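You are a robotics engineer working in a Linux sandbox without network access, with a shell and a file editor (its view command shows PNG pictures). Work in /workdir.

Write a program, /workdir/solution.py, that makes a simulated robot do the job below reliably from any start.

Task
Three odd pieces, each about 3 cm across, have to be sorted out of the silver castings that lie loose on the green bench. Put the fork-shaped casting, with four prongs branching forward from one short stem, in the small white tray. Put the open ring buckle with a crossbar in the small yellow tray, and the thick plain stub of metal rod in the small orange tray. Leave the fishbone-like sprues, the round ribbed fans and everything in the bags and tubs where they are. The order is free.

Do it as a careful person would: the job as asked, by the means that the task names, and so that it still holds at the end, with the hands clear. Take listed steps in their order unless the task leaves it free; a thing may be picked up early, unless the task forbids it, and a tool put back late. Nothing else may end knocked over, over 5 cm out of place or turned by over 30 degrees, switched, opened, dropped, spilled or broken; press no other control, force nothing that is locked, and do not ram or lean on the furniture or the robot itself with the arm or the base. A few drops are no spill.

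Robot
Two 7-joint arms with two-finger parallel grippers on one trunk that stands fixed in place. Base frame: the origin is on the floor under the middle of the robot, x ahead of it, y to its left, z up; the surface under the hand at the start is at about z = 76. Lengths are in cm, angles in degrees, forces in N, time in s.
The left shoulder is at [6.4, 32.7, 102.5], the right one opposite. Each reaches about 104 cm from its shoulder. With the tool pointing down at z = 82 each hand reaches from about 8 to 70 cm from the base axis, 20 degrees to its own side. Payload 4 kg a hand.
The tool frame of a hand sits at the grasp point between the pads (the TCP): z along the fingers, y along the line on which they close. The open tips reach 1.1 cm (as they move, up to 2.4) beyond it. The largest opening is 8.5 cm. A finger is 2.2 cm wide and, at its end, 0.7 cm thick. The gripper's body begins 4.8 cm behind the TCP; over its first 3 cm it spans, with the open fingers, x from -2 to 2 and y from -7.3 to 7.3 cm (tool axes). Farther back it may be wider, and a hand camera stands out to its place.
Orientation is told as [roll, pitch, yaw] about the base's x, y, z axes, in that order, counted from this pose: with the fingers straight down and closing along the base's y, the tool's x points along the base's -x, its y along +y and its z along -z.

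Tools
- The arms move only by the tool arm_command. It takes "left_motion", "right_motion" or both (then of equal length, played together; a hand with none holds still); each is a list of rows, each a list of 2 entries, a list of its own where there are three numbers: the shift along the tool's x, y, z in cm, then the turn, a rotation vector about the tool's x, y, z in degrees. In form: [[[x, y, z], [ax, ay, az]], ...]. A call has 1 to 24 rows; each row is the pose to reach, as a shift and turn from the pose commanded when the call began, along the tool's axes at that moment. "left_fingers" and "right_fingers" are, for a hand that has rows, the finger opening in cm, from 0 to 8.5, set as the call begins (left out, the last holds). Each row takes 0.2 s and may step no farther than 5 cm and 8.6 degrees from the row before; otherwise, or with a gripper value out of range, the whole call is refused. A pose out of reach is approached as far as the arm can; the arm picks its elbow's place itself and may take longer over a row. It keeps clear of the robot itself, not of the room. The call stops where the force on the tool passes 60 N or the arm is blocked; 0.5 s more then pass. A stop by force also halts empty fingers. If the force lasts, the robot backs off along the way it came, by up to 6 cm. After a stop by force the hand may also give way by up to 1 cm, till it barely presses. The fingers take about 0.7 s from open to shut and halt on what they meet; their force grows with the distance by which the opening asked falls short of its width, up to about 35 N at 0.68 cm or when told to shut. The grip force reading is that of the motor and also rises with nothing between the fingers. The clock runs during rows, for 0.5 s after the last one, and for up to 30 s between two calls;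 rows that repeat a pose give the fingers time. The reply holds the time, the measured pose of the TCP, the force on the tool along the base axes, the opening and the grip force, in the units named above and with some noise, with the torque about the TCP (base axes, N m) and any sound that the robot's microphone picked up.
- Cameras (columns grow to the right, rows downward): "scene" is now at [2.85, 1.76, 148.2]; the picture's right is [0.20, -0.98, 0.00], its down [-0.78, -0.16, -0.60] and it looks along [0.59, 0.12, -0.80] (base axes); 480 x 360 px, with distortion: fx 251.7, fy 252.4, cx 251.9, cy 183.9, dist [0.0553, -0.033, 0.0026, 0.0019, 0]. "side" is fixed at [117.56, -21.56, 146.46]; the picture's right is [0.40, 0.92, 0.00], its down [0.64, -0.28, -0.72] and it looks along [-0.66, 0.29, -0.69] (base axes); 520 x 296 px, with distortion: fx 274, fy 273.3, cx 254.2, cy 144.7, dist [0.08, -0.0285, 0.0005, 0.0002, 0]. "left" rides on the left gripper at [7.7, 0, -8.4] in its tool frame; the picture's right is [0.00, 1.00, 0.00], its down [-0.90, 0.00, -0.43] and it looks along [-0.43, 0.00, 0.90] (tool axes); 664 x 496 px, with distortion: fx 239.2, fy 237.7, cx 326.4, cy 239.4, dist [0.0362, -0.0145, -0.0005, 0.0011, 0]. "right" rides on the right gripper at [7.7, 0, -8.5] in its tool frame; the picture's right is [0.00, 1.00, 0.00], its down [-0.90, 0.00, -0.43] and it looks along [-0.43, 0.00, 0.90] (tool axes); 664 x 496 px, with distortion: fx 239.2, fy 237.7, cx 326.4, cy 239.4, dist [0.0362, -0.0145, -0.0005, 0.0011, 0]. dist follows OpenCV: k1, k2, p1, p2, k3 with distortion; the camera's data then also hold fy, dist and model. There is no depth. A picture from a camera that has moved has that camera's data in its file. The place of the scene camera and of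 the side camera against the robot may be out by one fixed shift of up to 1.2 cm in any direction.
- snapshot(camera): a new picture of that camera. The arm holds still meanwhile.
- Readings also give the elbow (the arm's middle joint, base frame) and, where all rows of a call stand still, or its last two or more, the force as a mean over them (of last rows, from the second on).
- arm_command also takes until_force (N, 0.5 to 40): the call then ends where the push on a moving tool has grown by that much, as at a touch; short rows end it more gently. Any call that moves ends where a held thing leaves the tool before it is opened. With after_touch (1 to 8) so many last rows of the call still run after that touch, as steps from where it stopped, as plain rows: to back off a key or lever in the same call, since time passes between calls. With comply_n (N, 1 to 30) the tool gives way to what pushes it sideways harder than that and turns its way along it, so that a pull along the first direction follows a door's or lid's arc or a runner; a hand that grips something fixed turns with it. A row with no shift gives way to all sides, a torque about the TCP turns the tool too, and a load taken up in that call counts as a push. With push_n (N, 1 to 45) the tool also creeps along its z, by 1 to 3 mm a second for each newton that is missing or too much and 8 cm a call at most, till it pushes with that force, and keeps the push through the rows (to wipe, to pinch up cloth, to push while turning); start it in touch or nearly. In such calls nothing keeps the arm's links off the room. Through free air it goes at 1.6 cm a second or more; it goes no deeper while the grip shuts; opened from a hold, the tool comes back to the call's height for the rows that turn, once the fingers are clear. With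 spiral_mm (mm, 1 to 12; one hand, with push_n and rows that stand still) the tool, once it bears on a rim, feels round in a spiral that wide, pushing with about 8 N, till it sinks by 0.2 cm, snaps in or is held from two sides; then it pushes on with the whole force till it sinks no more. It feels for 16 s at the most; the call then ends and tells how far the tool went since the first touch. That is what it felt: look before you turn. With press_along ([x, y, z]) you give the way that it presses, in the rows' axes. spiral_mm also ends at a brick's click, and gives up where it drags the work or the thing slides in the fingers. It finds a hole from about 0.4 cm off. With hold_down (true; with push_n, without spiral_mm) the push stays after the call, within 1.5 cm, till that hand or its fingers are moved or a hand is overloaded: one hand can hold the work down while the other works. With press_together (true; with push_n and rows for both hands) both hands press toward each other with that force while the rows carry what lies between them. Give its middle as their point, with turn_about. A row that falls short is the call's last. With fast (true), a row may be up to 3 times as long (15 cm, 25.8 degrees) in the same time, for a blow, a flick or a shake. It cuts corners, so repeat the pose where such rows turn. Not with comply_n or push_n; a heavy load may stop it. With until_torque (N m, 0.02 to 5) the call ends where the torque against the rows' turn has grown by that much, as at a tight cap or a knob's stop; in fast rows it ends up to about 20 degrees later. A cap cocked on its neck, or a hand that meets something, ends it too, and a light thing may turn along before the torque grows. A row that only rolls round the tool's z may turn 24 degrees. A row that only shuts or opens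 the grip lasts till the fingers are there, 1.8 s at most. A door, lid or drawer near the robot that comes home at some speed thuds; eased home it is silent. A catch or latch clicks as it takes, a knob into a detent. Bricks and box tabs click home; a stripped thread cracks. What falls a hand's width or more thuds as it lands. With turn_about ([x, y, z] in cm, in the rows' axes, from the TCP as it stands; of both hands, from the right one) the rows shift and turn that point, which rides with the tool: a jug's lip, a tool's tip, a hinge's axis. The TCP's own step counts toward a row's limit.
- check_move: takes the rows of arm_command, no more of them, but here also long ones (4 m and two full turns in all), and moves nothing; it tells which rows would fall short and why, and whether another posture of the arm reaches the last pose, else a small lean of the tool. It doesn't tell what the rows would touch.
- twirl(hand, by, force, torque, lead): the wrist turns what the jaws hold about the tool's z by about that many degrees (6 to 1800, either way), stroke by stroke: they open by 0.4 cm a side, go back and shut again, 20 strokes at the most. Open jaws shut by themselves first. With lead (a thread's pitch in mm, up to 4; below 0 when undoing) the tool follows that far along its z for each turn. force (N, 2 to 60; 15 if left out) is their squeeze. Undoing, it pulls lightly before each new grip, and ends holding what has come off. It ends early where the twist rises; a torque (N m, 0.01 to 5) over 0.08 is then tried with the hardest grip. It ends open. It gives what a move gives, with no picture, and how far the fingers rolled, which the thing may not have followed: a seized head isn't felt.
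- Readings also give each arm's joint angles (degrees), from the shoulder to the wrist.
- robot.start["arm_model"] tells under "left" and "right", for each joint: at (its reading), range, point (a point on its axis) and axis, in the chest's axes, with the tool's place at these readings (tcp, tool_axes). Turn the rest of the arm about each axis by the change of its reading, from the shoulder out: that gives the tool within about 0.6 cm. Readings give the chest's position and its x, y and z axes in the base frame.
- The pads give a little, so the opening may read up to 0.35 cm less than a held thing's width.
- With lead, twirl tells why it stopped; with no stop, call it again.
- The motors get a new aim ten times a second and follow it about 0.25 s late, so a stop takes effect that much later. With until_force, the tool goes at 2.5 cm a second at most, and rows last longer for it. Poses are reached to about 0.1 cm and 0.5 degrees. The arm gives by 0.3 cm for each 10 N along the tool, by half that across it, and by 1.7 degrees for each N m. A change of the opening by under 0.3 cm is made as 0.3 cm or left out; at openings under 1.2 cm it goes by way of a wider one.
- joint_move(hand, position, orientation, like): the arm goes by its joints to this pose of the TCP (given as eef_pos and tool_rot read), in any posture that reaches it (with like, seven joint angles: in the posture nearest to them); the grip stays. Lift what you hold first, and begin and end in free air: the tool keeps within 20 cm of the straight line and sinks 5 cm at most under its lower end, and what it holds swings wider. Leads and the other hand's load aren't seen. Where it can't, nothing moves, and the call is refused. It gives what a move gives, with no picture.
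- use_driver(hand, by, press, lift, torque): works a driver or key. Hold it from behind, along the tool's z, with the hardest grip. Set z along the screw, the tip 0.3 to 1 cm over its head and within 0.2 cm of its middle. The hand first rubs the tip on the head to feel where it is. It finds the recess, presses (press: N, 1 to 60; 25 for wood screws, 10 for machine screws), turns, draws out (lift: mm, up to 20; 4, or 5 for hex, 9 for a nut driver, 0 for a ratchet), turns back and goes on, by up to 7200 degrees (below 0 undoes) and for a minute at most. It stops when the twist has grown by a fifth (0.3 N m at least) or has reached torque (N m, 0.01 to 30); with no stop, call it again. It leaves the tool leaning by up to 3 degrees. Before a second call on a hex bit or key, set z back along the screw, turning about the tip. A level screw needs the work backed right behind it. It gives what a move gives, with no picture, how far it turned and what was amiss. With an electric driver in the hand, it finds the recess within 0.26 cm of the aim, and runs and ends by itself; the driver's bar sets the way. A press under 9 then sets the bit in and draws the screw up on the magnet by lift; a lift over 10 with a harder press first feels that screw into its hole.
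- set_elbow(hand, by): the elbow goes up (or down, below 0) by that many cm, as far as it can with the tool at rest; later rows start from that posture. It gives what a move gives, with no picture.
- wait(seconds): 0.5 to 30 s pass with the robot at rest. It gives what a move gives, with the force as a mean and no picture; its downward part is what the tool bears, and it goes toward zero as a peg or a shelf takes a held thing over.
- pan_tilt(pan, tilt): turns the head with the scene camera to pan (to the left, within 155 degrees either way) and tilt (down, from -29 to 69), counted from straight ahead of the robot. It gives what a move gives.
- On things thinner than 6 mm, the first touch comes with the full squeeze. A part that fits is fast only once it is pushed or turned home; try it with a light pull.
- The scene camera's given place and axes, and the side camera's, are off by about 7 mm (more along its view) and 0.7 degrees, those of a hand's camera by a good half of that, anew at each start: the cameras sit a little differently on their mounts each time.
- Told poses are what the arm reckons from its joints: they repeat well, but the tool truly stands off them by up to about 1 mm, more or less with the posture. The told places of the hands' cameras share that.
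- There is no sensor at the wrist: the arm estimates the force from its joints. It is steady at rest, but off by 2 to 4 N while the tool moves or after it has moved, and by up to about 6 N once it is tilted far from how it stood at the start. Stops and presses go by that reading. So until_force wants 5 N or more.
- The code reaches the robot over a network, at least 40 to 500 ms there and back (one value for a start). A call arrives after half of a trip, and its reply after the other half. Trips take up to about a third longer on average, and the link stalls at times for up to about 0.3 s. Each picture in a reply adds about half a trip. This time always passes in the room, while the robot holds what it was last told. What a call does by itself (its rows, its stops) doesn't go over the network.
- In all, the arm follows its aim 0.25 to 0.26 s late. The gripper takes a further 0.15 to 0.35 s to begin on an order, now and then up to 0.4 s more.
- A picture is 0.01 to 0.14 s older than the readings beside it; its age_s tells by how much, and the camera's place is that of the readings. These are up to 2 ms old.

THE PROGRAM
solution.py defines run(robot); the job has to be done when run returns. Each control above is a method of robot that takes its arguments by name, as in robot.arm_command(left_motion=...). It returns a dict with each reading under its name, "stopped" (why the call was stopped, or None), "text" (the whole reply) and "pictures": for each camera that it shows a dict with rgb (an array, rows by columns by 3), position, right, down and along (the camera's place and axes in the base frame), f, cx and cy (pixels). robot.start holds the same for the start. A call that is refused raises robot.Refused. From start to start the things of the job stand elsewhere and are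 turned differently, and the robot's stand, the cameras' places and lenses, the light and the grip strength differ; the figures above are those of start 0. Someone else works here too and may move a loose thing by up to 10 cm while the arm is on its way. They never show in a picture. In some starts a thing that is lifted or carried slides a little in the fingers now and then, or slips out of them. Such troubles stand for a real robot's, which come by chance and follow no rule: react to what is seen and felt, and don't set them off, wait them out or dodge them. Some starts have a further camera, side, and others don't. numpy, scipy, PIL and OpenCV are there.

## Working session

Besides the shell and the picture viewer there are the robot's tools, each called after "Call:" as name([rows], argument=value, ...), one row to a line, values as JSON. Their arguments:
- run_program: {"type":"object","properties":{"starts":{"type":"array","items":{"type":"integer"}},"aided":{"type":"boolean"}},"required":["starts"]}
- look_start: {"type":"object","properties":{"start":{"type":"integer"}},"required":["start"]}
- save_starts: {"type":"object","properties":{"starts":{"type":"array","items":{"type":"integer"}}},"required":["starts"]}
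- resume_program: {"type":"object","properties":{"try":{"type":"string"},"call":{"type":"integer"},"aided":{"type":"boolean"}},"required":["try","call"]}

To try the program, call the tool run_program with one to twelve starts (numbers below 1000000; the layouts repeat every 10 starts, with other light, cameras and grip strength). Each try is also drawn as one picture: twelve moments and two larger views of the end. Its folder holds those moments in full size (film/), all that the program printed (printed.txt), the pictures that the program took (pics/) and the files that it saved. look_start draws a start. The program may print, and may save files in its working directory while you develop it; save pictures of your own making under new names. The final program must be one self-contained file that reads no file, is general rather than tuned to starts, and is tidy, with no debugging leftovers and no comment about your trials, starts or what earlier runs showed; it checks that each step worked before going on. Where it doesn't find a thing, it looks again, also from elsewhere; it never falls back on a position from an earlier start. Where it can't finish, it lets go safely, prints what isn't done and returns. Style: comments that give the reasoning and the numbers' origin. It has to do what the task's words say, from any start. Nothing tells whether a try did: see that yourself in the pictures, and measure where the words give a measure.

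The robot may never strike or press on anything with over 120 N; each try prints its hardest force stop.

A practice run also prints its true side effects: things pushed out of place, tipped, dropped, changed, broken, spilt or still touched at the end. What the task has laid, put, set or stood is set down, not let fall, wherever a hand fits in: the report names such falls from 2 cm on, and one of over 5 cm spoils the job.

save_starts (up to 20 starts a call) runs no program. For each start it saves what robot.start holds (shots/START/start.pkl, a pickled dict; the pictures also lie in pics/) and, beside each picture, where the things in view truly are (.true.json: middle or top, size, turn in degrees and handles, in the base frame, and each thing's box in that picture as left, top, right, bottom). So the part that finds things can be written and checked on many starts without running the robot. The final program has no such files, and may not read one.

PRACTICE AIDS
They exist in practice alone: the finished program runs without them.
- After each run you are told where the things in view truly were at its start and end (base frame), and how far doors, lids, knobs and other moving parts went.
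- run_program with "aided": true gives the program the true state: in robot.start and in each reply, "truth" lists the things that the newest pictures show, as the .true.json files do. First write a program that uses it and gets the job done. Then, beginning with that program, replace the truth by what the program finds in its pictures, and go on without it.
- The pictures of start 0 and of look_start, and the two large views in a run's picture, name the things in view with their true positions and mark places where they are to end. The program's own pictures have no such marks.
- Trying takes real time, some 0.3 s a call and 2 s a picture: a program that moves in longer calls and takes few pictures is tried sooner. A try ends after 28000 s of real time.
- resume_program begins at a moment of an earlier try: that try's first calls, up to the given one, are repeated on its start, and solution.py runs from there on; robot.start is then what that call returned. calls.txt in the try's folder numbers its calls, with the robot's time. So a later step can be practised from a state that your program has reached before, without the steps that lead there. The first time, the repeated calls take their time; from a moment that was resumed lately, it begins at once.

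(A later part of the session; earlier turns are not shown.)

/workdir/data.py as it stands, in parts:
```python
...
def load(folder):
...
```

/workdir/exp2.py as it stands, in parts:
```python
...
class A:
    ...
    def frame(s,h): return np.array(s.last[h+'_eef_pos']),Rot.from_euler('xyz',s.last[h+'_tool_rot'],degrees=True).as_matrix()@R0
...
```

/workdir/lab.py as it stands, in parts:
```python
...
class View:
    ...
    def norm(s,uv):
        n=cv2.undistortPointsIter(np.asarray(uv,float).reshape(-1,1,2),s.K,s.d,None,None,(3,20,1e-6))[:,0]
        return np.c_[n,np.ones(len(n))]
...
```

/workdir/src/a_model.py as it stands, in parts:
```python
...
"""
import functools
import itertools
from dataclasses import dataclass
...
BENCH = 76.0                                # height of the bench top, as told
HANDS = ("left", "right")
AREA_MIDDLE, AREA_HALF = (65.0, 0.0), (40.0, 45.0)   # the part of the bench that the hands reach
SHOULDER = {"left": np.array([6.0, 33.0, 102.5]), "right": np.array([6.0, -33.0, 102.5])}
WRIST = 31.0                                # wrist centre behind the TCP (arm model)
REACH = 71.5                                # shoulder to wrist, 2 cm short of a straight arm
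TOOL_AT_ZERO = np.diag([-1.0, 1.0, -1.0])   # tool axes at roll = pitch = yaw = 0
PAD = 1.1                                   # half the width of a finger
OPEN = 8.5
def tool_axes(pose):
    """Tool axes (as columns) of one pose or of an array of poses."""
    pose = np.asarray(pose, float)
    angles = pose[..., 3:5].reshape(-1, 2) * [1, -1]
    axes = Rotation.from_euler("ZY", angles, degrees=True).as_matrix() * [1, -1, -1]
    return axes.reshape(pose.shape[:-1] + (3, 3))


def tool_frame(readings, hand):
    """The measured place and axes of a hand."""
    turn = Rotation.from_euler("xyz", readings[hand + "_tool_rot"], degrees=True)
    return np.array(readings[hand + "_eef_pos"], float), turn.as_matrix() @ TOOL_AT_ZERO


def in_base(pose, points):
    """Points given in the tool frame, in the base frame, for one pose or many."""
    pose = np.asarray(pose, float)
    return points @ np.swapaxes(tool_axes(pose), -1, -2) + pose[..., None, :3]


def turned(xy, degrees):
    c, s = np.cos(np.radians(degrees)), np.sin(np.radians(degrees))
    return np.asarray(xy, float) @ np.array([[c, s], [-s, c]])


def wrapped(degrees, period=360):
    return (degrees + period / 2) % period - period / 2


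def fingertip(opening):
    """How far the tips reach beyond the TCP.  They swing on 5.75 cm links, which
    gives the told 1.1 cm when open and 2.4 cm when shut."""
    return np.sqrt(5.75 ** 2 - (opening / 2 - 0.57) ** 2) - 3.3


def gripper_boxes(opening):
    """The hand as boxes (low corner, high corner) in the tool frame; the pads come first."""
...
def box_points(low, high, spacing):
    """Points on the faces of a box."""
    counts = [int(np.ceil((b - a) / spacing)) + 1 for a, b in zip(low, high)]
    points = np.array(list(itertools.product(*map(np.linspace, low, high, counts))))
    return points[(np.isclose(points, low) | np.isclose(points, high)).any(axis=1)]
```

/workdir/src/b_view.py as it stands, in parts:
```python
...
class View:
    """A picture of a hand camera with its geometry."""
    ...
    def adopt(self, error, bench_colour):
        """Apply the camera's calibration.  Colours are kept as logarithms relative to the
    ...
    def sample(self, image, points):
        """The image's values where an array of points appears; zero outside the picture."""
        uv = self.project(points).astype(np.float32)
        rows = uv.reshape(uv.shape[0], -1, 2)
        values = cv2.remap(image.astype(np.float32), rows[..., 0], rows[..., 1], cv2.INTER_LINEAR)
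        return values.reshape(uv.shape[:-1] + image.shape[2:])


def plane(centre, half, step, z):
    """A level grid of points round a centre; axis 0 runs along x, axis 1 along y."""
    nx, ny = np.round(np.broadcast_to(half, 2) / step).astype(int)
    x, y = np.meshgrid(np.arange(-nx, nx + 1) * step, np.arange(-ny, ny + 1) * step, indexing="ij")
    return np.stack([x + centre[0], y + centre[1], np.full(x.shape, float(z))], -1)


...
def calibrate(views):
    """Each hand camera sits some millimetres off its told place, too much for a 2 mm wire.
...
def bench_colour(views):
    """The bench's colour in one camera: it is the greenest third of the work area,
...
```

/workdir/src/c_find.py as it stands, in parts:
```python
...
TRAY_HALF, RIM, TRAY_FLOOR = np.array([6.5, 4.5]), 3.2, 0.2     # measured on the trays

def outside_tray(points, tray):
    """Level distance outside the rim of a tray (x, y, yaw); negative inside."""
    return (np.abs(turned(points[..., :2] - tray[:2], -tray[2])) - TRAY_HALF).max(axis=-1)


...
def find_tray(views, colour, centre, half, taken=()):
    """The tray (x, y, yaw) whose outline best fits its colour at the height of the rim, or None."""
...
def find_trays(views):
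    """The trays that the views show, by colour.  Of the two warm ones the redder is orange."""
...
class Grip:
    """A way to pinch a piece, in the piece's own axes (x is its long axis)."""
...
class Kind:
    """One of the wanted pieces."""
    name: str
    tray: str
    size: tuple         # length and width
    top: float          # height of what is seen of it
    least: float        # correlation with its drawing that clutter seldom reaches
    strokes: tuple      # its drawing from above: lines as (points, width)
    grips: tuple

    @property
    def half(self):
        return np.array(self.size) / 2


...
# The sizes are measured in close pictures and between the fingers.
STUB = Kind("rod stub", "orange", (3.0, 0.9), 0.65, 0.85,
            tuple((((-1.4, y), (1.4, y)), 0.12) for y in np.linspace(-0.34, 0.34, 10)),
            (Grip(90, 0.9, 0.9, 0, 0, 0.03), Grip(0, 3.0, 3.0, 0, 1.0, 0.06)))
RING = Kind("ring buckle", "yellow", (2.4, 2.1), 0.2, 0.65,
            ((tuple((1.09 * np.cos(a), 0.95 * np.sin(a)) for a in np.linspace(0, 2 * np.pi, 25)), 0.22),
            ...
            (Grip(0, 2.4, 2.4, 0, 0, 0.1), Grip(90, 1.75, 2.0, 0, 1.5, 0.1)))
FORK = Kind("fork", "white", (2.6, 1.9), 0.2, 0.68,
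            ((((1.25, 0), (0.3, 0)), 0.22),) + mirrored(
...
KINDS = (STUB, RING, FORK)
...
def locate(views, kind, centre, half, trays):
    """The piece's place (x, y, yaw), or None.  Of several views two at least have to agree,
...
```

View /workdir/view/m.png

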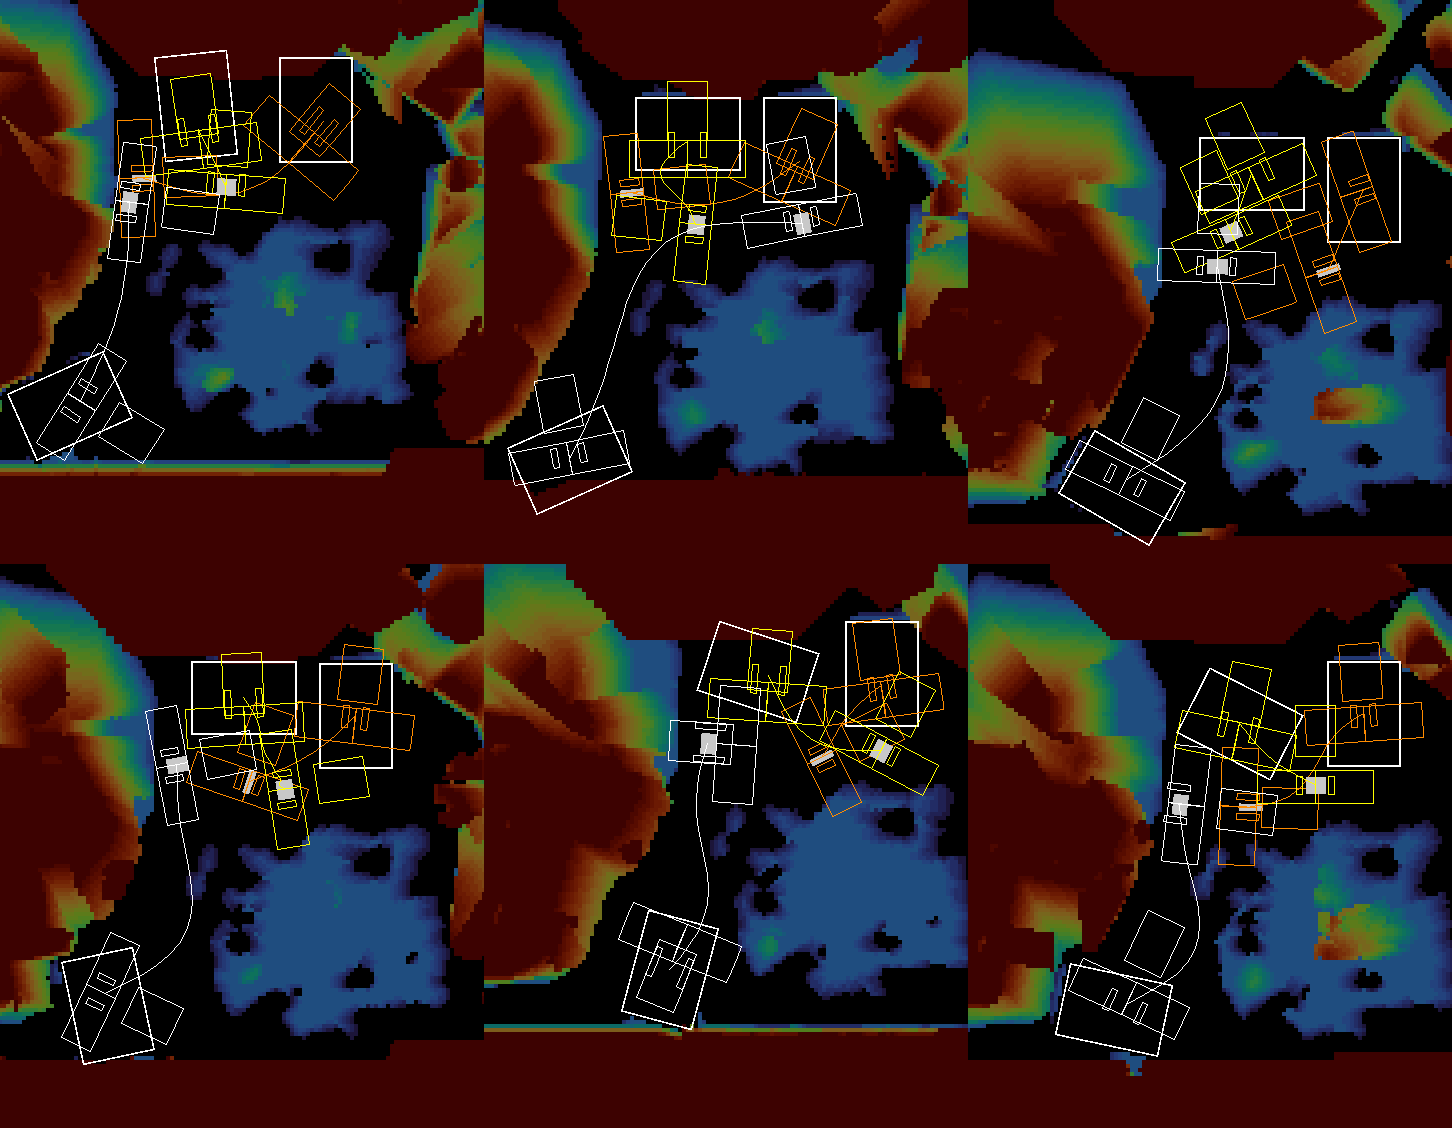

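View /workdir/view/m2.png

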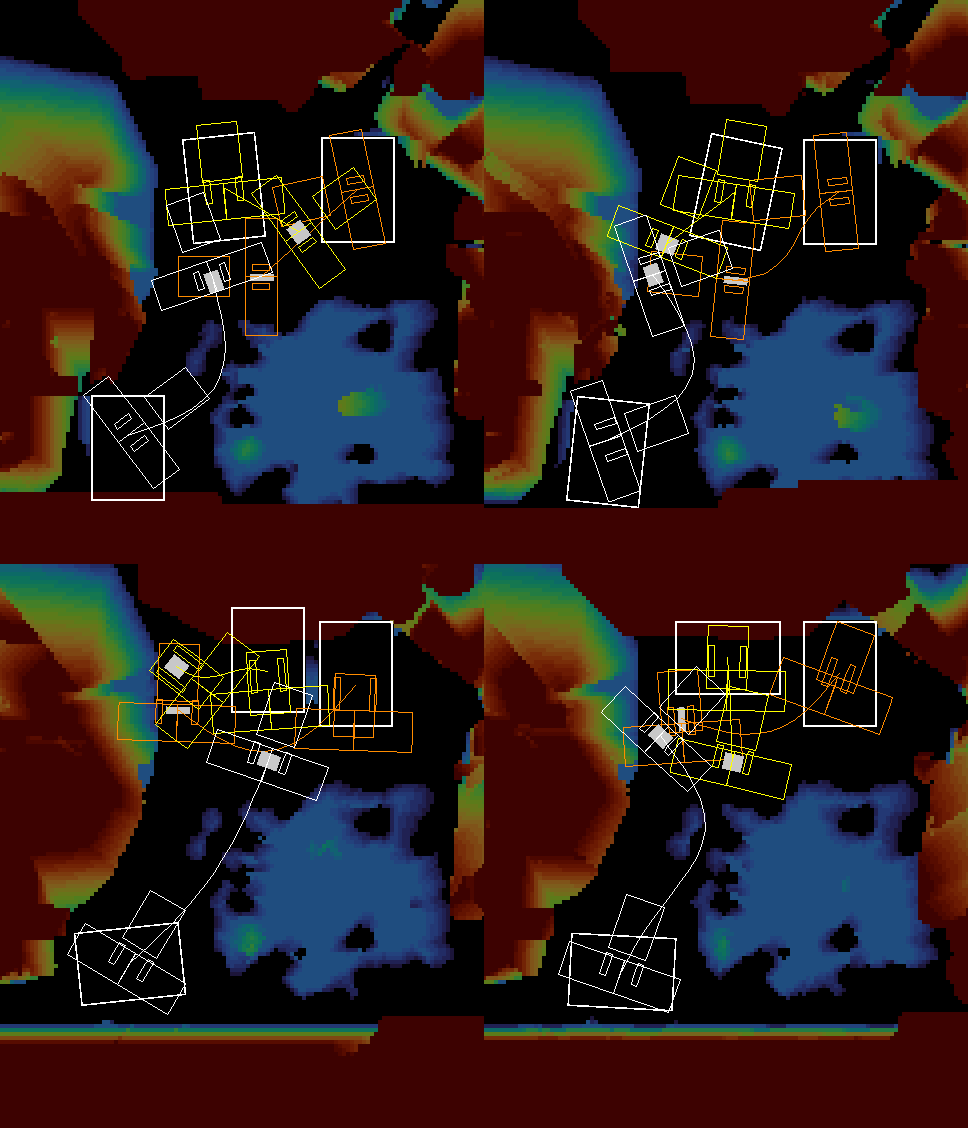

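```bash
cd /workdir && cat > src/d_plan.py <<'E'
# ---------------------------------------------------------------- free space

class Room:
    """The space over the bench, without the trays and the pieces, which may move.

    There is no depth, but a point is surely free where a camera sees bare bench behind it.
    What is left over holds every obstacle, and the more besides the higher up it is."""

    STEP, HEIGHT = 0.5, 15.0        # the tallest bag stands about 14 cm high

    def __init__(self, views, trays, pieces):
        grid = plane(AREA_MIDDLE, AREA_HALF, self.STEP, BENCH)
        heights = np.arange(self.STEP / 2, self.HEIGHT, self.STEP)
        self.corner = grid[0, 0] + [0, 0, heights[0]]
        free = np.any([self.seen_through(view, grid, heights, trays, pieces) for view in views], axis=0)
        share = free[..., 0].mean(axis=1)
        edge = np.flatnonzero(share[:share.argmax()] < 0.1).max(initial=0) + 2
        for tray in trays.values():
            free |= (outside_tray(grid, tray) < 0.5)[..., None] & (heights < RIM + 1)
        # Between the bench's edge and the robot there is free air, but no footing.
        free[:edge] = False
        self.footing = ndimage.distance_transform_edt(free[..., 0]) * self.STEP
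        free[:edge] = True
        # Nothing floats, and a bag's side overhangs by about 45 degrees at the most.
        for k in range(1, len(heights)):
            free[..., k] |= ndimage.minimum_filter(free[..., k - 1], 3)
        inside, outside = ndimage.distance_transform_edt(~free), ndimage.distance_transform_edt(free)
        self.distance = np.where(free, outside - 0.5, 0.5 - inside) * self.STEP

    @staticmethod
    def seen_through(view, grid, heights, trays, pieces):
        """The cells that one view shows to be free."""
        ground = plane(AREA_MIDDLE, (60, 70), 0.25, BENCH)
        foot, above = view.position[:2], view.position[2] - BENCH

        def at_height(z):
            return foot + (ground[..., :2] - foot) * (above - z) / above

        def disc(width):
            return cv2.getStructuringElement(cv2.MORPH_ELLIPSE, (round(width / 0.5) * 2 + 1,) * 2)

        bare = (view.sample(view.bare, ground) > 0.5).astype(np.uint8)
        for kind, place in pieces.items():
            bare[outside_box(at_height(kind.top / 2), place, kind.half) < 0.4] = 1
        # The gaps between heaped castings are no room for a finger, but they show that
        # nothing tall stands there.
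        low = cv2.morphologyEx(bare, cv2.MORPH_OPEN, disc(1.5))
        high = cv2.morphologyEx(bare, cv2.MORPH_CLOSE, disc(4.0))
        for tray in trays.values():
            high[outside_tray(at_height(RIM), tray) < 0.5] = 1
        high &= view.sample(view.clear, ground) > 0.99
        layers = []
        for z in heights:
            hits = foot + (grid[..., :2] - foot) * above / (above - z)
            cells = ((hits - ground[0, 0, :2]) / 0.25).astype(np.float32)
            layers.append(cv2.remap(low if z < RIM else high, cells[..., 1], cells[..., 0], cv2.INTER_NEAREST))
        return np.stack(layers, -1) > 0

    def lookup(self, table, points):
        cells = np.moveaxis((points - self.corner) / self.STEP, -1, 0)[:table.ndim]
        return ndimage.map_coordinates(table, cells, order=1, mode="nearest")

    def clearance(self, points):
        """Distance from each point to the nearest obstacle; negative inside."""
        return self.lookup(self.distance, points) + np.maximum(points[..., 2] - BENCH - self.HEIGHT, 0)

    def bare_round(self, points):
        """How far the bench beneath each point is bare."""
        return self.lookup(self.footing, points)


# ---------------------------------------------------------------- planning

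PLAY = 0.8          # the open fingers clear a piece by half of this on each side
PRESS = 0.25        # a 2 mm wire is caught only if the fingertips bear on the bench
STAND_OFF = 4.7     # takes the fingertips from the bench to 1 cm over the trays' rims
CARRY = RIM + 0.7   # height of a carried piece: a slip is then only a short fall
TRAVEL = 97.0       # TCP height at which the hand clears the tall bag by 5 cm
SWING = 135         # the heading that the wrist allows, either way from the arm's direction


@functools.lru_cache(None)
def hand_points(opening):
    """Points all over the hand, closest together on the pads."""
    spacings = [0.6] * 2 + [1.1] * 4 + [2.0] * 4
    return np.concatenate([box_points(*box, spacing) for box, spacing in zip(gripper_boxes(opening), spacings)])


def bearing(hand, poses):
    """The direction from the shoulder to the hand."""
    offset = poses[..., :2] - SHOULDER[hand][:2]
    return np.degrees(np.arctan2(offset[..., 1], offset[..., 0]))


def overreach(hand, poses):
    """By how much the wrist would be too far from the shoulder."""
    wrist = poses[..., :3] - WRIST * tool_axes(poses)[..., 2]
    return np.linalg.norm(wrist - SHOULDER[hand], axis=-1) - REACH


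def feasible(hand, poses):
    return (overreach(hand, poses) <= 0) & (np.abs(poses[..., 3] - bearing(hand, poses)) <= SWING)


def raised(pose, by):
    return pose + np.array([0, 0, by, 0, 0])


def overhead(hand, pose):
    """The pose lifted to the travel height, and drawn back as far as the arm's length asks."""
    pose = raised(pose, TRAVEL - pose[2])
    while overreach(hand, pose) > 0:
        pose[:2] -= turned((0.5, 0), bearing(hand, pose))
    return pose


def lowest(poses, points):
    """The height over the bench of the lowest of some points that ride with the tool."""
    return in_base(poses, points)[..., 2].min(axis=-1) - BENCH


def tip_edge(opening):
    return np.array([[-PAD, 0, fingertip(opening)], [PAD, 0, fingertip(opening)]])


@dataclass
class Grasp:
    """One hand's way to take a piece from a place."""
    hand: str
    kind: Kind
    grip: Grip
    place: np.ndarray
    pose: np.ndarray

    @property
    def opening(self):
        return self.grip.span + PLAY

    @property
    def corners(self):
        """The corners of the held piece, in the tool frame."""
        x, y = self.kind.half
        corners = np.array(list(itertools.product((-x, x), (-y, y), (0, self.kind.top))))
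        corners[:, :2] = turned(corners[:, :2], self.place[2]) + self.place[:2]
        corners[:, 2] += BENCH + lowest(self.pose, tip_edge(self.grip.width))
        return (corners - self.pose[:3]) @ tool_axes(self.pose)

    def piece_at(self, poses):
        return in_base(poses, self.corners).mean(axis=-2)

    def at_height(self, poses, height):
        """The poses, moved up or down till the piece or a fingertip is at that height."""
        poses = np.array(poses)
        poses[..., 2] += height - lowest(poses, np.r_[self.corners, tip_edge(self.grip.width)])
        return poses


class Planner:
    """Chooses grasps, set-down poses and the ways between them from what is known of the bench.
    All wishes are weighed as costs; 1 is about as bad as 10 degrees of pitch on a thin piece."""

    def __init__(self, views, trays, pieces):
        self.trays, self.pieces = trays, pieces
        self.room = Room(views, trays, pieces)

    def tray_at(self, place):
        """The colour of the tray that a place lies in, or None."""
        return next((colour for colour, tray in self.trays.items() if outside_tray(place, tray) < 0), None)

    def crowding(self, kind, poses, opening):
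        """For each pose, the cost of the hand's nearness to other things than the piece."""
        points = in_base(poses, hand_points(round(opening, 1)))
        height, gap = points[..., 2] - BENCH, self.room.clearance(points)
        # Higher up the Room is only an upper bound, so there it counts for less.
        doubt = np.clip(1.5 - gap, 0, 4).max(axis=-1)
        gap[height > RIM] = np.inf
        for tray in self.trays.values():
            # The walls slope in, so that they fill a band 0.8 cm wide.
            gap = np.minimum(gap, np.maximum(np.abs(outside_tray(points, tray) + 0.4) - 0.4, height - RIM))
        for other, place in self.pieces.items():
            if other is not kind:
                gap = np.minimum(gap, np.maximum(outside_box(points, place, other.half), height - other.top - 0.3))
        return 6 * np.maximum(0.7 - gap.min(axis=-1), 0) + 0.7 * doubt

    def grasp(self, hand, kind, grip, heading, pitch):
        """The grasp with that grip and pitch whose heading lies nearest to the one given."""
        place = self.pieces[kind]
        pose = np.r_[0, 0, 0, heading + wrapped(place[2] + grip.turn + 90 - heading, 180), pitch]
        # Pitched pads reach down to the piece only near their lower corner, the nearer the
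        # thinner the piece is.
        from_corner = min(PAD, 0.15 + 0.25 * kind.top / np.tan(np.radians(max(abs(pitch), 1))))
        contact = tool_axes(pose) @ [np.sign(pitch) * (from_corner - PAD), 0, fingertip(grip.width)]
        pose[:2] = place[:2] + turned((grip.along, 0), place[2]) - contact[:2]
        pose[2] = (TRAY_FLOOR if self.tray_at(place) else 0) - PRESS - lowest(pose, tip_edge(grip.span + PLAY))
        return Grasp(hand, kind, grip, place, pose)

    def grasps(self, hand, kind):
        """For each grip and each of its two headings, the best (cost, grasp)."""
        for grip, side in itertools.product(kind.grips, (-90, 90)):
            heading = bearing(hand, self.pieces[kind]) + side
            options = [self.grasp(hand, kind, grip, heading, pitch) for pitch in range(-12, 41, 2)]
            options = [option for option in options if feasible(hand, option.pose)]
            if options:
                poses = np.array([option.pose for option in options])
                descent = np.array([raised(poses, by) for by in (0, STAND_OFF, 10)])
                costs = (self.crowding(kind, descent, grip.span + PLAY).max(axis=0)
                         + grip.cost + grip.per_pitch * np.abs(poses[:, 4]))
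                yield costs.min(), options[costs.argmin()]

    def set_down(self, grasp):
        """The best (cost, pose) to set the held piece on its tray's floor; the cost is infinite
        where the hand cannot reach the tray."""
        tray = self.trays[grasp.kind.tray]
        spots = np.array(list(itertools.product((-3, -1.5, 0, 1.5, 3), (-1, 0, 1))))
        headings, pitches = grasp.pose[3] + np.arange(-180, 181, 12), np.arange(-12, 45, 2)
        turns = np.array([[(0, 0, 0, heading, pitch) for pitch in pitches] for heading in headings], float)
        turns = grasp.at_height(turns, TRAY_FLOOR)
        turns[..., :2] -= grasp.piece_at(turns)[..., :2]
        poses = np.array([turns + np.r_[tray[:2] + turned(spot, tray[2]), 0, 0, 0] for spot in spots])
        # The piece lies flat as long as the pitch stays as it was, and safest in the middle.
        costs = (np.abs(poses - grasp.pose)[..., 3:] @ [0.004, 0.05] + 0.25 * np.linalg.norm(spots, axis=1)[:, None, None])
        costs[~feasible(grasp.hand, poses)] = np.inf
        # For each spot and heading, only the cheapest pitch is held against the surroundings.
        poses = np.take_along_axis(poses, costs.argmin(axis=2)[..., None, None], 2).reshape(-1, 5)
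        costs = costs.min(axis=2).ravel()
        within = np.isfinite(costs)
        if within.any():
            costs[within] += self.crowding(grasp.kind, poses[within], grasp.grip.width + PLAY)
        return costs.min(), poses[costs.argmin()]

    def carry(self, grasp, start, goal):
        """The best (cost, poses) of a family of level curves.  It keeps the piece over bare
        bench, where it can be taken up again if it slips."""
        steps = int(max(np.linalg.norm(goal[:2] - start[:2]) / 1.8, abs(goal[3] - start[3]) / 6, 2)) + 1
        t, sideways, ways = np.linspace(0, 1, steps + 1), turned(goal[:2] - start[:2], 90), []
        for bow, wave, early in itertools.product(np.linspace(-0.45, 0.45, 11), (-0.08, 0, 0.08), (-0.9, 0, 0.9)):
            way = start + t[:, None] * (goal - start)
            way[:, :2] += (bow * np.sin(np.pi * t) + wave * np.sin(2 * np.pi * t))[:, None] * sideways
            way[:, 3:] += (early * t * (1 - t))[:, None] * (goal - start)[3:]
            ways.append(way)
        ways = grasp.at_height(ways, CARRY)
        piece = grasp.piece_at(ways)
        # A falling piece bounces some centimetres on.
        risk = np.maximum(1 - self.room.bare_round(piece) / 5, 0)
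        for colour, tray in self.trays.items():
            near = np.clip(1 - outside_tray(piece, tray) / 3, 0, 1)
            risk = risk * (1 - near) if colour == grasp.kind.tray else np.maximum(risk, near)
        lengths = np.linalg.norm(np.diff(piece, axis=1), axis=-1)
        crowding = self.crowding(grasp.kind, ways, grasp.grip.width)
        costs = ((lengths * (0.03 + 0.15 * risk[:, 1:])).sum(axis=1) + 2 * (crowding.max(axis=1) + crowding.mean(axis=1))
                 + 20 * np.maximum(overreach(grasp.hand, ways).max(axis=1) - 1, 0))
        return costs.min(), ways[costs.argmin()]

    def choose(self, kinds, failed):
        """The grasp to try next, or None.  The easiest piece goes first, which makes room for
        the others; a grasp that has failed on a piece as it now lies is put off."""
        options = []
        for kind, hand in itertools.product(kinds, HANDS):
            for cost, grasp in self.grasps(hand, kind):
                cost += 3 * sum(old.hand == hand and old.kind is kind and abs(old.pose[3] - grasp.pose[3]) < 20
                                and np.linalg.norm(old.place[:2] - grasp.place[:2]) < 2 for old in failed)
                further, goal = self.set_down(grasp)
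                if np.isfinite(further):
                    options.append((cost + further, grasp, goal))
        short_list = sorted(options, key=lambda option: option[0])[:4]
        totals = [cost + self.carry(grasp, grasp.pose, goal)[0] / 2 for cost, grasp, goal in short_list]
        return short_list[np.argmin(totals)][1] if totals else None

E
python - <<'E'
s=open('/workdir/src/c_find.py').read()
s=s.replace('''def outside_tray(points, tray):
    """Level distance outside the rim of a tray (x, y, yaw); negative inside."""
    return (np.abs(turned(points[..., :2] - tray[:2], -tray[2])) - TRAY_HALF).max(axis=-1)
''','''def outside_box(points, place, half):
    """Level distance outside a rectangle at a place (x, y, yaw); negative inside."""
    excess = np.abs(turned(points[..., :2] - place[:2], -place[2])) - half
    return np.maximum(excess[..., 0], excess[..., 1])


def outside_tray(points, tray):
    return outside_box(points, tray, TRAY_HALF)
''')
s=s.replace('''(Grip(90, 0.9, 0.9, 0, 0, 0.03), Grip(0, 3.0, 3.0, 0, 1.0, 0.06)))''','''(Grip(90, 0.9, 0.9, 0, 0, 0.03), Grip(0, 3.0, 3.0, 0, 1.0, 0.06),
             Grip(65, 0.9, 2.0, 0, 1.0, 0.05), Grip(115, 0.9, 2.0, 0, 1.0, 0.05)))    # the pads turn it square''')
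open('/workdir/src/c_find.py','w').write(s)
E
cat > src/e_job.py <<'E'
# ---------------------------------------------------------------- motion

TOUCH = 8           # N; twice the error of the force reading while the arm moves

# Where each arm waits, and joint angles for that place with the elbow up and the wrist
# near the middle of its range.
PARK = {"left": (34, 46, 106, -45, 0), "right": (34, -46, 106, 45, 0)}
POSTURE = {"left": (-10, 10, 0, 90, 0, 80, 45), "right": (10, 10, 0, 90, 0, 80, -45)}

# Views from above the work area and from round it; at 25 degrees of pitch the camera
# looks straight down.  The turned ones show the calibration the mount's errors.
SURVEY = {"right": ((55, -2, 100, 90, 0), (44, 2, 97, 0, 25), (66, -12, 97, 0, 25), (82, -2, 97, 10, 38),
                    (78, -32, 98, 45, 30)),
          "left": ((52, 5, 102, -90, 0), (42, 20, 99, 0, 25), (46, 44, 102, -60, 25), (76, 48, 97, -45, 38),
                   (68, 10, 97, 0, 25))}


class Setback(Exception):
    """A step has not worked.  The job goes on from a new look."""


class Arm:
    """One arm with its hand and camera."""

    def __init__(self, robot, hand):
        self.robot, self.hand, self.readings = robot, hand, robot.start
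        self.asked = OPEN
        self.calibration = None

    @property
    def pose(self):
        position, axes = tool_frame(self.readings, self.hand)
        ahead = bearing(self.hand, position)
        heading = np.degrees(np.arctan2(axes[1, 0], axes[0, 0]))
        return np.r_[position, ahead + wrapped(heading - ahead), np.degrees(np.arcsin(axes[2, 0]))]

    @property
    def width(self):
        return self.readings[self.hand + "_grip_width"]

    @property
    def holds(self):
        """Something keeps the fingers from closing as far as they were asked to."""
        return self.readings[self.hand + "_grasp_force"] > 4 and self.width > self.asked + 0.05

    def command(self, rows, **options):
        self.readings = self.robot.arm_command(**{self.hand + "_motion": rows}, **options)

    def follow(self, way, stride=4.0, guarded=False, tolerance=0.7):
        """Go through the poses, by at most a stride for each row.  A guarded move ends at a touch."""
        poses = [self.pose]
        for goal in np.array(way, float):
            change = goal - poses[-1]
            steps = int(max(np.linalg.norm(change[:3]) / stride, np.linalg.norm(change[3:]) / 7.5)) + 1
            poses += list(np.linspace(poses[-1], goal, steps + 1)[1:])
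        for first in range(1, len(poses), 24):
            part = np.array(poses[first:first + 24])
            position, axes = tool_frame(self.readings, self.hand)
            turns = Rotation.from_matrix(axes.T @ tool_axes(part)).as_rotvec(degrees=True)
            rows = np.stack([(part[:, :3] - position) @ axes, turns], axis=1).tolist()
            self.command(rows, **({"until_force": TOUCH} if guarded else {}))
            miss = self.pose - part[-1]
            if np.linalg.norm(miss[:3]) > tolerance or np.linalg.norm(miss[3:]) > 4:
                raise Setback(self.readings["stopped"] or f"the {self.hand} hand fell short of its pose")

    def grip(self, opening):
        """Set the fingers, and wait till they are there or bear on something: they may start late."""
        self.asked = float(opening)
        still = [[[0, 0, 0], [0, 0, 0]]]
        self.command(still, **{self.hand + "_fingers": self.asked})
        for _ in range(3):
            before = self.width
            if abs(before - opening) < 0.08:
                break
            self.command(still * 2)
            if abs(self.width - before) < 0.05:
                break

    def withdraw(self):
        """Straight up out of whatever the fingers are among, and on to the travel height."""
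        pose = self.pose
        if pose[2] < TRAVEL - 1:
            clear = raised(pose, max(STAND_OFF - lowest(pose, tip_edge(self.width)), 0))
            self.follow([clear, overhead(self.hand, pose)], stride=3.0, tolerance=3.0)

    def park(self):
        """To the waiting place, by the joints, which also restores the arm's posture."""
        pose = np.array(PARK[self.hand], float)
        if np.abs(self.pose - pose).max() < 1:
            return
        self.withdraw()
        if self.pose[2] < TRAVEL + 1:       # a move by the joints may sink by 5 cm
            self.follow([pose], tolerance=3.0)
        angles = Rotation.from_matrix(tool_axes(pose) @ TOOL_AT_ZERO).as_euler("xyz", degrees=True)
        self.readings = self.robot.joint_move(hand=self.hand, position=pose[:3].tolist(),
                                              orientation=angles.tolist(), like=list(POSTURE[self.hand]))

    def look(self):
        view = View(self.hand, self.robot.snapshot(camera=self.hand)["pictures"][self.hand], self.readings)
        if self.calibration:
            view.adopt(*self.calibration)
        return view


# ---------------------------------------------------------------- the job

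class Job:
    """Survey, sort what is not yet in its tray, and survey again to see that it is."""

    SURVEYS = 4         # one to begin, one to check, two for surprises
    TRIES = 12          # between two surveys

    def __init__(self, robot):
        self.robot = robot
        self.arms = {hand: Arm(robot, hand) for hand in HANDS}
        self.planner = None
        self.failed = []

    def use(self, hand):
        """The arm of that side, with the other one out of its way."""
        for arm in self.arms.values():
            if arm.hand != hand:
                arm.park()
        return self.arms[hand]

    def is_sorted(self, kind):
        return kind in self.planner.pieces and self.planner.tray_at(self.planner.pieces[kind]) == kind.tray

    def pending(self):
        """The pieces that are known, have a known tray and are not in it."""
        return [kind for kind in self.planner.pieces if kind.tray in self.planner.trays and not self.is_sorted(kind)]

    def survey(self):
        """Photograph the bench with both hands, and find everything anew."""
        first = self.planner is None
        views = [View(hand, self.robot.start["pictures"][hand], self.robot.start) for hand in HANDS if first]
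        for arm in self.arms.values():
            arm.park()
        for hand, poses in SURVEY.items():
            arm = self.use(hand)
            if arm.asked != OPEN:
                arm.grip(OPEN)
            for pose in poses:
                arm.follow([pose], tolerance=3.0)
                views.append(arm.look())
        if first:
            for hand, error in calibrate(views).items():
                own = [view for view in views if view.hand == hand]
                self.arms[hand].calibration = error, bench_colour(own)
                for view in own:
                    view.adopt(*self.arms[hand].calibration)
        trays = find_trays(views)
        places = {kind: locate(views, kind, AREA_MIDDLE, AREA_HALF, trays) for kind in KINDS}
        self.planner = Planner(views, trays, {kind: place for kind, place in places.items() if place is not None})

    def find_tray_again(self, views, colour):
        """Update a tray's place from new views; it may have been moved by 10 cm."""
        trays = self.planner.trays
        tray = find_tray(views, colour, trays[colour], 11, [trays[other] for other in trays if other != colour])
        if tray is not None:
            trays[colour] = tray
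        return tray is not None

    def look_round(self, arm, kind, spot):
        """Look down on a spot from two sides, for a piece that is not where it was thought to be."""
        arm.withdraw()
        ahead, views = bearing(arm.hand, spot), []
        for side in (-6, 6):
            arm.follow([overhead(arm.hand, np.r_[spot[:2] + turned((-7, side), ahead), 0, ahead, 25])], tolerance=3.0)
            views.append(arm.look())
        for colour in self.planner.trays:
            self.find_tray_again(views, colour)
        for other in KINDS:
            place = locate(views, other, spot, 20, self.planner.trays)
            if place is not None:
                self.planner.pieces[other] = place
            elif other is kind:
                self.planner.pieces.pop(kind, None)

    def pick(self, arm, grasp):
        """Take the piece, after a last look from close by.  Returns the grasp as it was made."""
        kind, planner = grasp.kind, self.planner
        stand_off = raised(grasp.pose, STAND_OFF)
        arm.follow([overhead(arm.hand, stand_off)], tolerance=1.5)
        arm.grip(4.5)                           # wide enough for the camera to see the whole piece
        gap = planner.room.clearance(in_base(stand_off, hand_points(4.5))).min()
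        arm.follow([stand_off], stride=3.0, guarded=gap < 0.5)
        place = locate([arm.look()], kind, grasp.place, 1.5, planner.trays)
        if place is None or abs(wrapped(place[2] - grasp.place[2], 180)) > 15:
            raise Setback("it does not lie as it did")
        planner.pieces[kind] = place
        grasp = planner.grasp(arm.hand, kind, grasp.grip, *grasp.pose[3:])
        arm.grip(grasp.opening)
        arm.follow([raised(grasp.pose, STAND_OFF - 0.8), raised(grasp.pose, 0.8)], stride=1.0, guarded=True)
        arm.follow([grasp.pose], stride=0.3, guarded=True)
        arm.grip(grasp.grip.width - kind.squeeze)
        if not arm.holds:
            raise Setback("the fingers closed on nothing")
        return grasp

    def deliver(self, arm, grasp):
        """Carry the held piece to its tray and set it down."""
        planner, colour = self.planner, grasp.kind.tray
        arm.follow([grasp.at_height(arm.pose, CARRY + PRESS)], stride=1.0)
        for _ in range(3):
            if not arm.holds:
                raise Setback("it slipped out of the fingers")
            expected = planner.trays[colour]
            cost, goal = planner.set_down(grasp)
            if not np.isfinite(cost):
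                raise Setback(f"the {colour} tray is out of this hand's reach")
            arm.follow(planner.carry(grasp, arm.pose, goal)[1][1:], stride=3.0)
            if not self.find_tray_again([arm.look()], colour):
                raise Setback(f"the {colour} tray is not where it was")
            shift = planner.trays[colour] - expected
            if arm.holds and np.linalg.norm(shift[:2]) < 1.0 and abs(wrapped(shift[2], 180)) < 10:
                # A piece that has slid in the fingers meets the floor early.
                arm.follow([raised(goal, 0.8), goal], stride=0.5, guarded=True, tolerance=1.5)
                arm.grip(grasp.grip.width + PLAY)
                arm.follow([raised(goal, STAND_OFF)], stride=1.5)
                place = locate([arm.look()], grasp.kind, grasp.piece_at(goal), 4, planner.trays)
                if place is None or planner.tray_at(place) != colour:
                    raise Setback("it is not to be seen in its tray")
                planner.pieces[grasp.kind] = place
                return
        raise Setback(f"the {colour} tray does not keep its place")

    def let_go(self, arm, grasp):
        """Free the fingers.  A piece that they still hold is first put back where it lay."""
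        if arm.holds:
            with contextlib.suppress(Setback):
                arm.follow([grasp.at_height(arm.pose, CARRY)], stride=1.0)
                arm.follow(self.planner.carry(grasp, arm.pose, grasp.pose)[1][1:], stride=3.0)
            with contextlib.suppress(Setback):
                arm.follow([grasp.at_height(arm.pose, 0)], stride=0.5, guarded=True)
        arm.grip(max(grasp.opening, arm.width))

    def attempt(self, grasp):
        arm = self.use(grasp.hand)
        try:
            grasp = self.pick(arm, grasp)
            self.deliver(arm, grasp)
            print(f"{grasp.kind.name}: set down in the {grasp.kind.tray} tray")
        except Setback as setback:
            print(f"{grasp.kind.name}: {setback}")
            self.failed.append(grasp)
            self.let_go(arm, grasp)
            self.look_round(arm, grasp.kind, arm.pose)
        arm.withdraw()

    def work(self):
        self.survey()
        for _ in range(self.SURVEYS - 1):
            for _ in range(self.TRIES):
                grasp = self.planner.choose(self.pending(), self.failed)
                if grasp is None:
                    break
                self.attempt(grasp)
            self.survey()
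            if all(map(self.is_sorted, KINDS)):
                return


def run(robot):
    job = Job(robot)
    job.work()
    for arm in job.arms.values():
        arm.park()
    for kind in KINDS:
        print(f"{kind.name}: {'is' if job.is_sorted(kind) else 'NOT DONE, is not'} in the {kind.tray} tray")
E
python - <<'E'
s=open('/workdir/src/a_model.py').read()
s=s.replace("import functools\n","import contextlib\nimport functools\n")
open('/workdir/src/a_model.py','w').write(s)
s=open('/workdir/src/c_find.py').read()
s=s.replace('''    strokes: tuple ''','''    squeeze: float      # by how much less than its width the fingers are asked to close
    strokes: tuple ''')
s=s.replace('0.65, 0.85,','0.65, 0.85, 0.7,').replace('0.2, 0.65,','0.2, 0.65, 0.25,').replace('0.2, 0.68,','0.2, 0.68, 0.25,')
open('/workdir/src/c_find.py','w').write(s)
E
python - <<'E'
import pickle
L=pickle.load(open('/workdir/runs/006_start28/log.pkl','rb'))
import numpy as np
for n,kw,r,t in L:
    if 'time_s' in r: print(n,r['time_s'],r['right_eef_pos'],r['right_tool_rot'],r['right_joint angles'],'|',r['left_eef_pos'],r['left_joint angles'])
m=L[0][2]['arm_model']
for h in m:
    print(h,[j['range'] for j in m[h]['joints']] if isinstance(m[h],dict) and 'joints' in m[h] else m[h])
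E
```

```text
start 0.0 [49.42, -22.71, 104.72] [0.0, -0.1, -0.1] [-25.4, 32.9, -66.6, 81.4, 30.1, 84.9, 139.6] | [40.66, 21.5, 110.53] [-37.5, 26.3, -85.7, 86.4, 26.3, 91.3, 133.0]
joint_move 4.8 [49.42, -22.71, 104.72] [0.0, -0.1, -0.1] [-25.4, 32.9, -66.6, 81.4, 30.1, 84.9, 139.6] | [34.01, 46.0, 106.01] [-28.8, 0.7, -3.8, 103.3, 0.2, 76.1, 70.0]
joint_move 9.7 [55.05, -2.02, 100.01] [-0.1, -0.1, -89.9] [33.4, 39.6, 2.8, 57.5, -1.8, 83.0, 59.0] | [34.02, 46.01, 106.01] [-28.8, 0.7, -3.8, 103.3, 0.2, 76.1, 70.0]
arm_command 13.3 [43.99, 2.0, 96.98] [-0.3, 25.2, 179.8] [83.6, 25.7, 41.7, 100.2, 2.1, 42.4, -48.9] | [34.02, 46.01, 106.0] [-28.8, 0.8, -3.8, 103.3, 0.2, 76.1, 70.0]
arm_command 15.6 [66.01, -11.91, 96.93] [0.3, 24.8, -179.6] [40.7, 34.4, 28.0, 81.9, -10.0, 43.6, -14.1] | [34.01, 46.01, 106.02] [-28.8, 0.7, -3.8, 103.3, 0.2, 76.1, 70.0]
arm_command 18.6 [77.89, -32.01, 98.12] [-0.2, 30.1, -135.4] [-22.6, 51.4, -34.5, 53.2, 4.5, 59.9, 47.4] | [34.01, 46.01, 106.02] [-28.8, 0.7, -3.8, 103.3, 0.2, 76.1, 70.0]
arm_command 22.7 [33.99, -46.05, 105.9] [0.2, 0.1, -179.9] [-41.4, 0.9, -16.6, 103.3, 0.4, 75.6, 24.9] | [34.01, 46.01, 106.01] [-28.8, 0.7, -3.8, 103.3, 0.2, 76.1, 70.0]
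arm_command 26.5 [34.02, -46.05, 105.88] [0.2, 0.1, -179.9] [-41.4, 0.9, -16.6, 103.4, 0.4, 75.5, 24.9] | [52.08, 5.14, 102.06] [17.8, 35.3, -26.0, 65.4, 14.9, 82.5, 48.4]
arm_command 30.1 [34.02, -46.08, 105.85] [0.2, 0.1, -179.9] [-41.4, 1.0, -16.5, 103.4, 0.4, 75.5, 24.9] | [41.97, 20.04, 98.91] [15.4, 0.6, -13.8, 123.6, 20.9, 35.2, -44.2]
arm_command 34.0 [34.02, -46.08, 105.86] [0.2, 0.1, -179.9] [-41.4, 1.0, -16.5, 103.4, 0.4, 75.5, 24.9] | [46.07, 43.96, 102.08] [-23.1, 15.8, 13.5, 98.4, -29.8, 71.6, 107.4]
arm_command 36.5 [34.01, -46.09, 105.86] [0.3, 0.2, -179.9] [-41.4, 0.9, -16.5, 103.4, 0.4, 75.5, 24.9] | [76.05, 37.87, 100.05] [-10.0, 46.1, 12.7, 53.2, -38.3, 70.9, 72.7]
arm_command 39.2 [34.0, -46.12, 105.84] [0.2, 0.1, -179.9] [-41.4, 1.0, -16.5, 103.4, 0.5, 75.5, 25.0] | [68.15, 9.98, 96.93] [48.5, 41.0, 43.9, 76.0, -25.4, 49.0, -5.7]
left {'at': [-37.48, 26.32, -85.67, 86.42, 26.27, 91.28, 133.0], 'range': [[-175.0, 175.0], [-126.0, 126.0], [-175.0, 175.0], [2.0, 145.0], [-175.0, 175.0], [-117.0, 117.0], [-175.0, 175.0]], 'point': [[6.0, 33.0, -12.84], [5.67, 33.43, 0.0], [12.69, 39.61, 18.86], [19.66, 44.9, 38.0], [33.44, 29.26, 38.75], [40.64, 21.5, 38.99], [40.64, 21.49, 22.24]], 'axis': [[0.0, 0.0, -1.0], [-0.6085, 0.7935, 0.0], [0.3518, 0.2698, 0.8964], [0.6633, 0.6038, -0.442], [0.6812, -0.7318, 0.0226], [0.7319, 0.6814, 0.0006], [0.0005, 0.0002, -1.0]], 'slides': [False, False, False, False, False, False, False], 'tcp': [40.65, 21.49, 8.04], 'tool_axes': [[-1.0, 0.0008, -0.0005], [0.0008, 1.0, 0.0002], [0.0005, 0.0002, -1.0]]}
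right {'at': [-25.36, 32.94, -66.6, 81.39, 30.12, 84.89, 139.63], 'range': [[-175.0, 175.0], [-126.0, 126.0], [-175.0, 175.0], [2.0, 145.0], [-175.0, 175.0], [-117.0, 117.0], [-175.0, 175.0]], 'point': [[6.0, -33.0, -12.84], [5.77, -33.49, 0.0], [15.83, -38.96, 17.66], [25.84, -43.42, 35.63], [41.34, -29.56, 34.11], [49.38, -22.73, 33.18], [49.4, -22.71, 16.44]], 'axis': [[0.0, 0.0, 1.0], [0.4283, 0.9036, 0.0], [-0.4914, 0.2329, -0.8392], [-0.5258, 0.6888, 0.4991], [-0.76, -0.6439, 0.0879], [-0.6465, 0.7629, -0.0009], [-0.0014, -0.0001, 1.0]], 'slides': [False, False, False, False, False, False, False], 'tcp': [49.41, -22.71, 2.23], 'tool_axes': [[-1.0, 0.0017, -0.0014], [0.0017, 1.0, 0.0001], [0.0014, 0.0001, -1.0]]}
```

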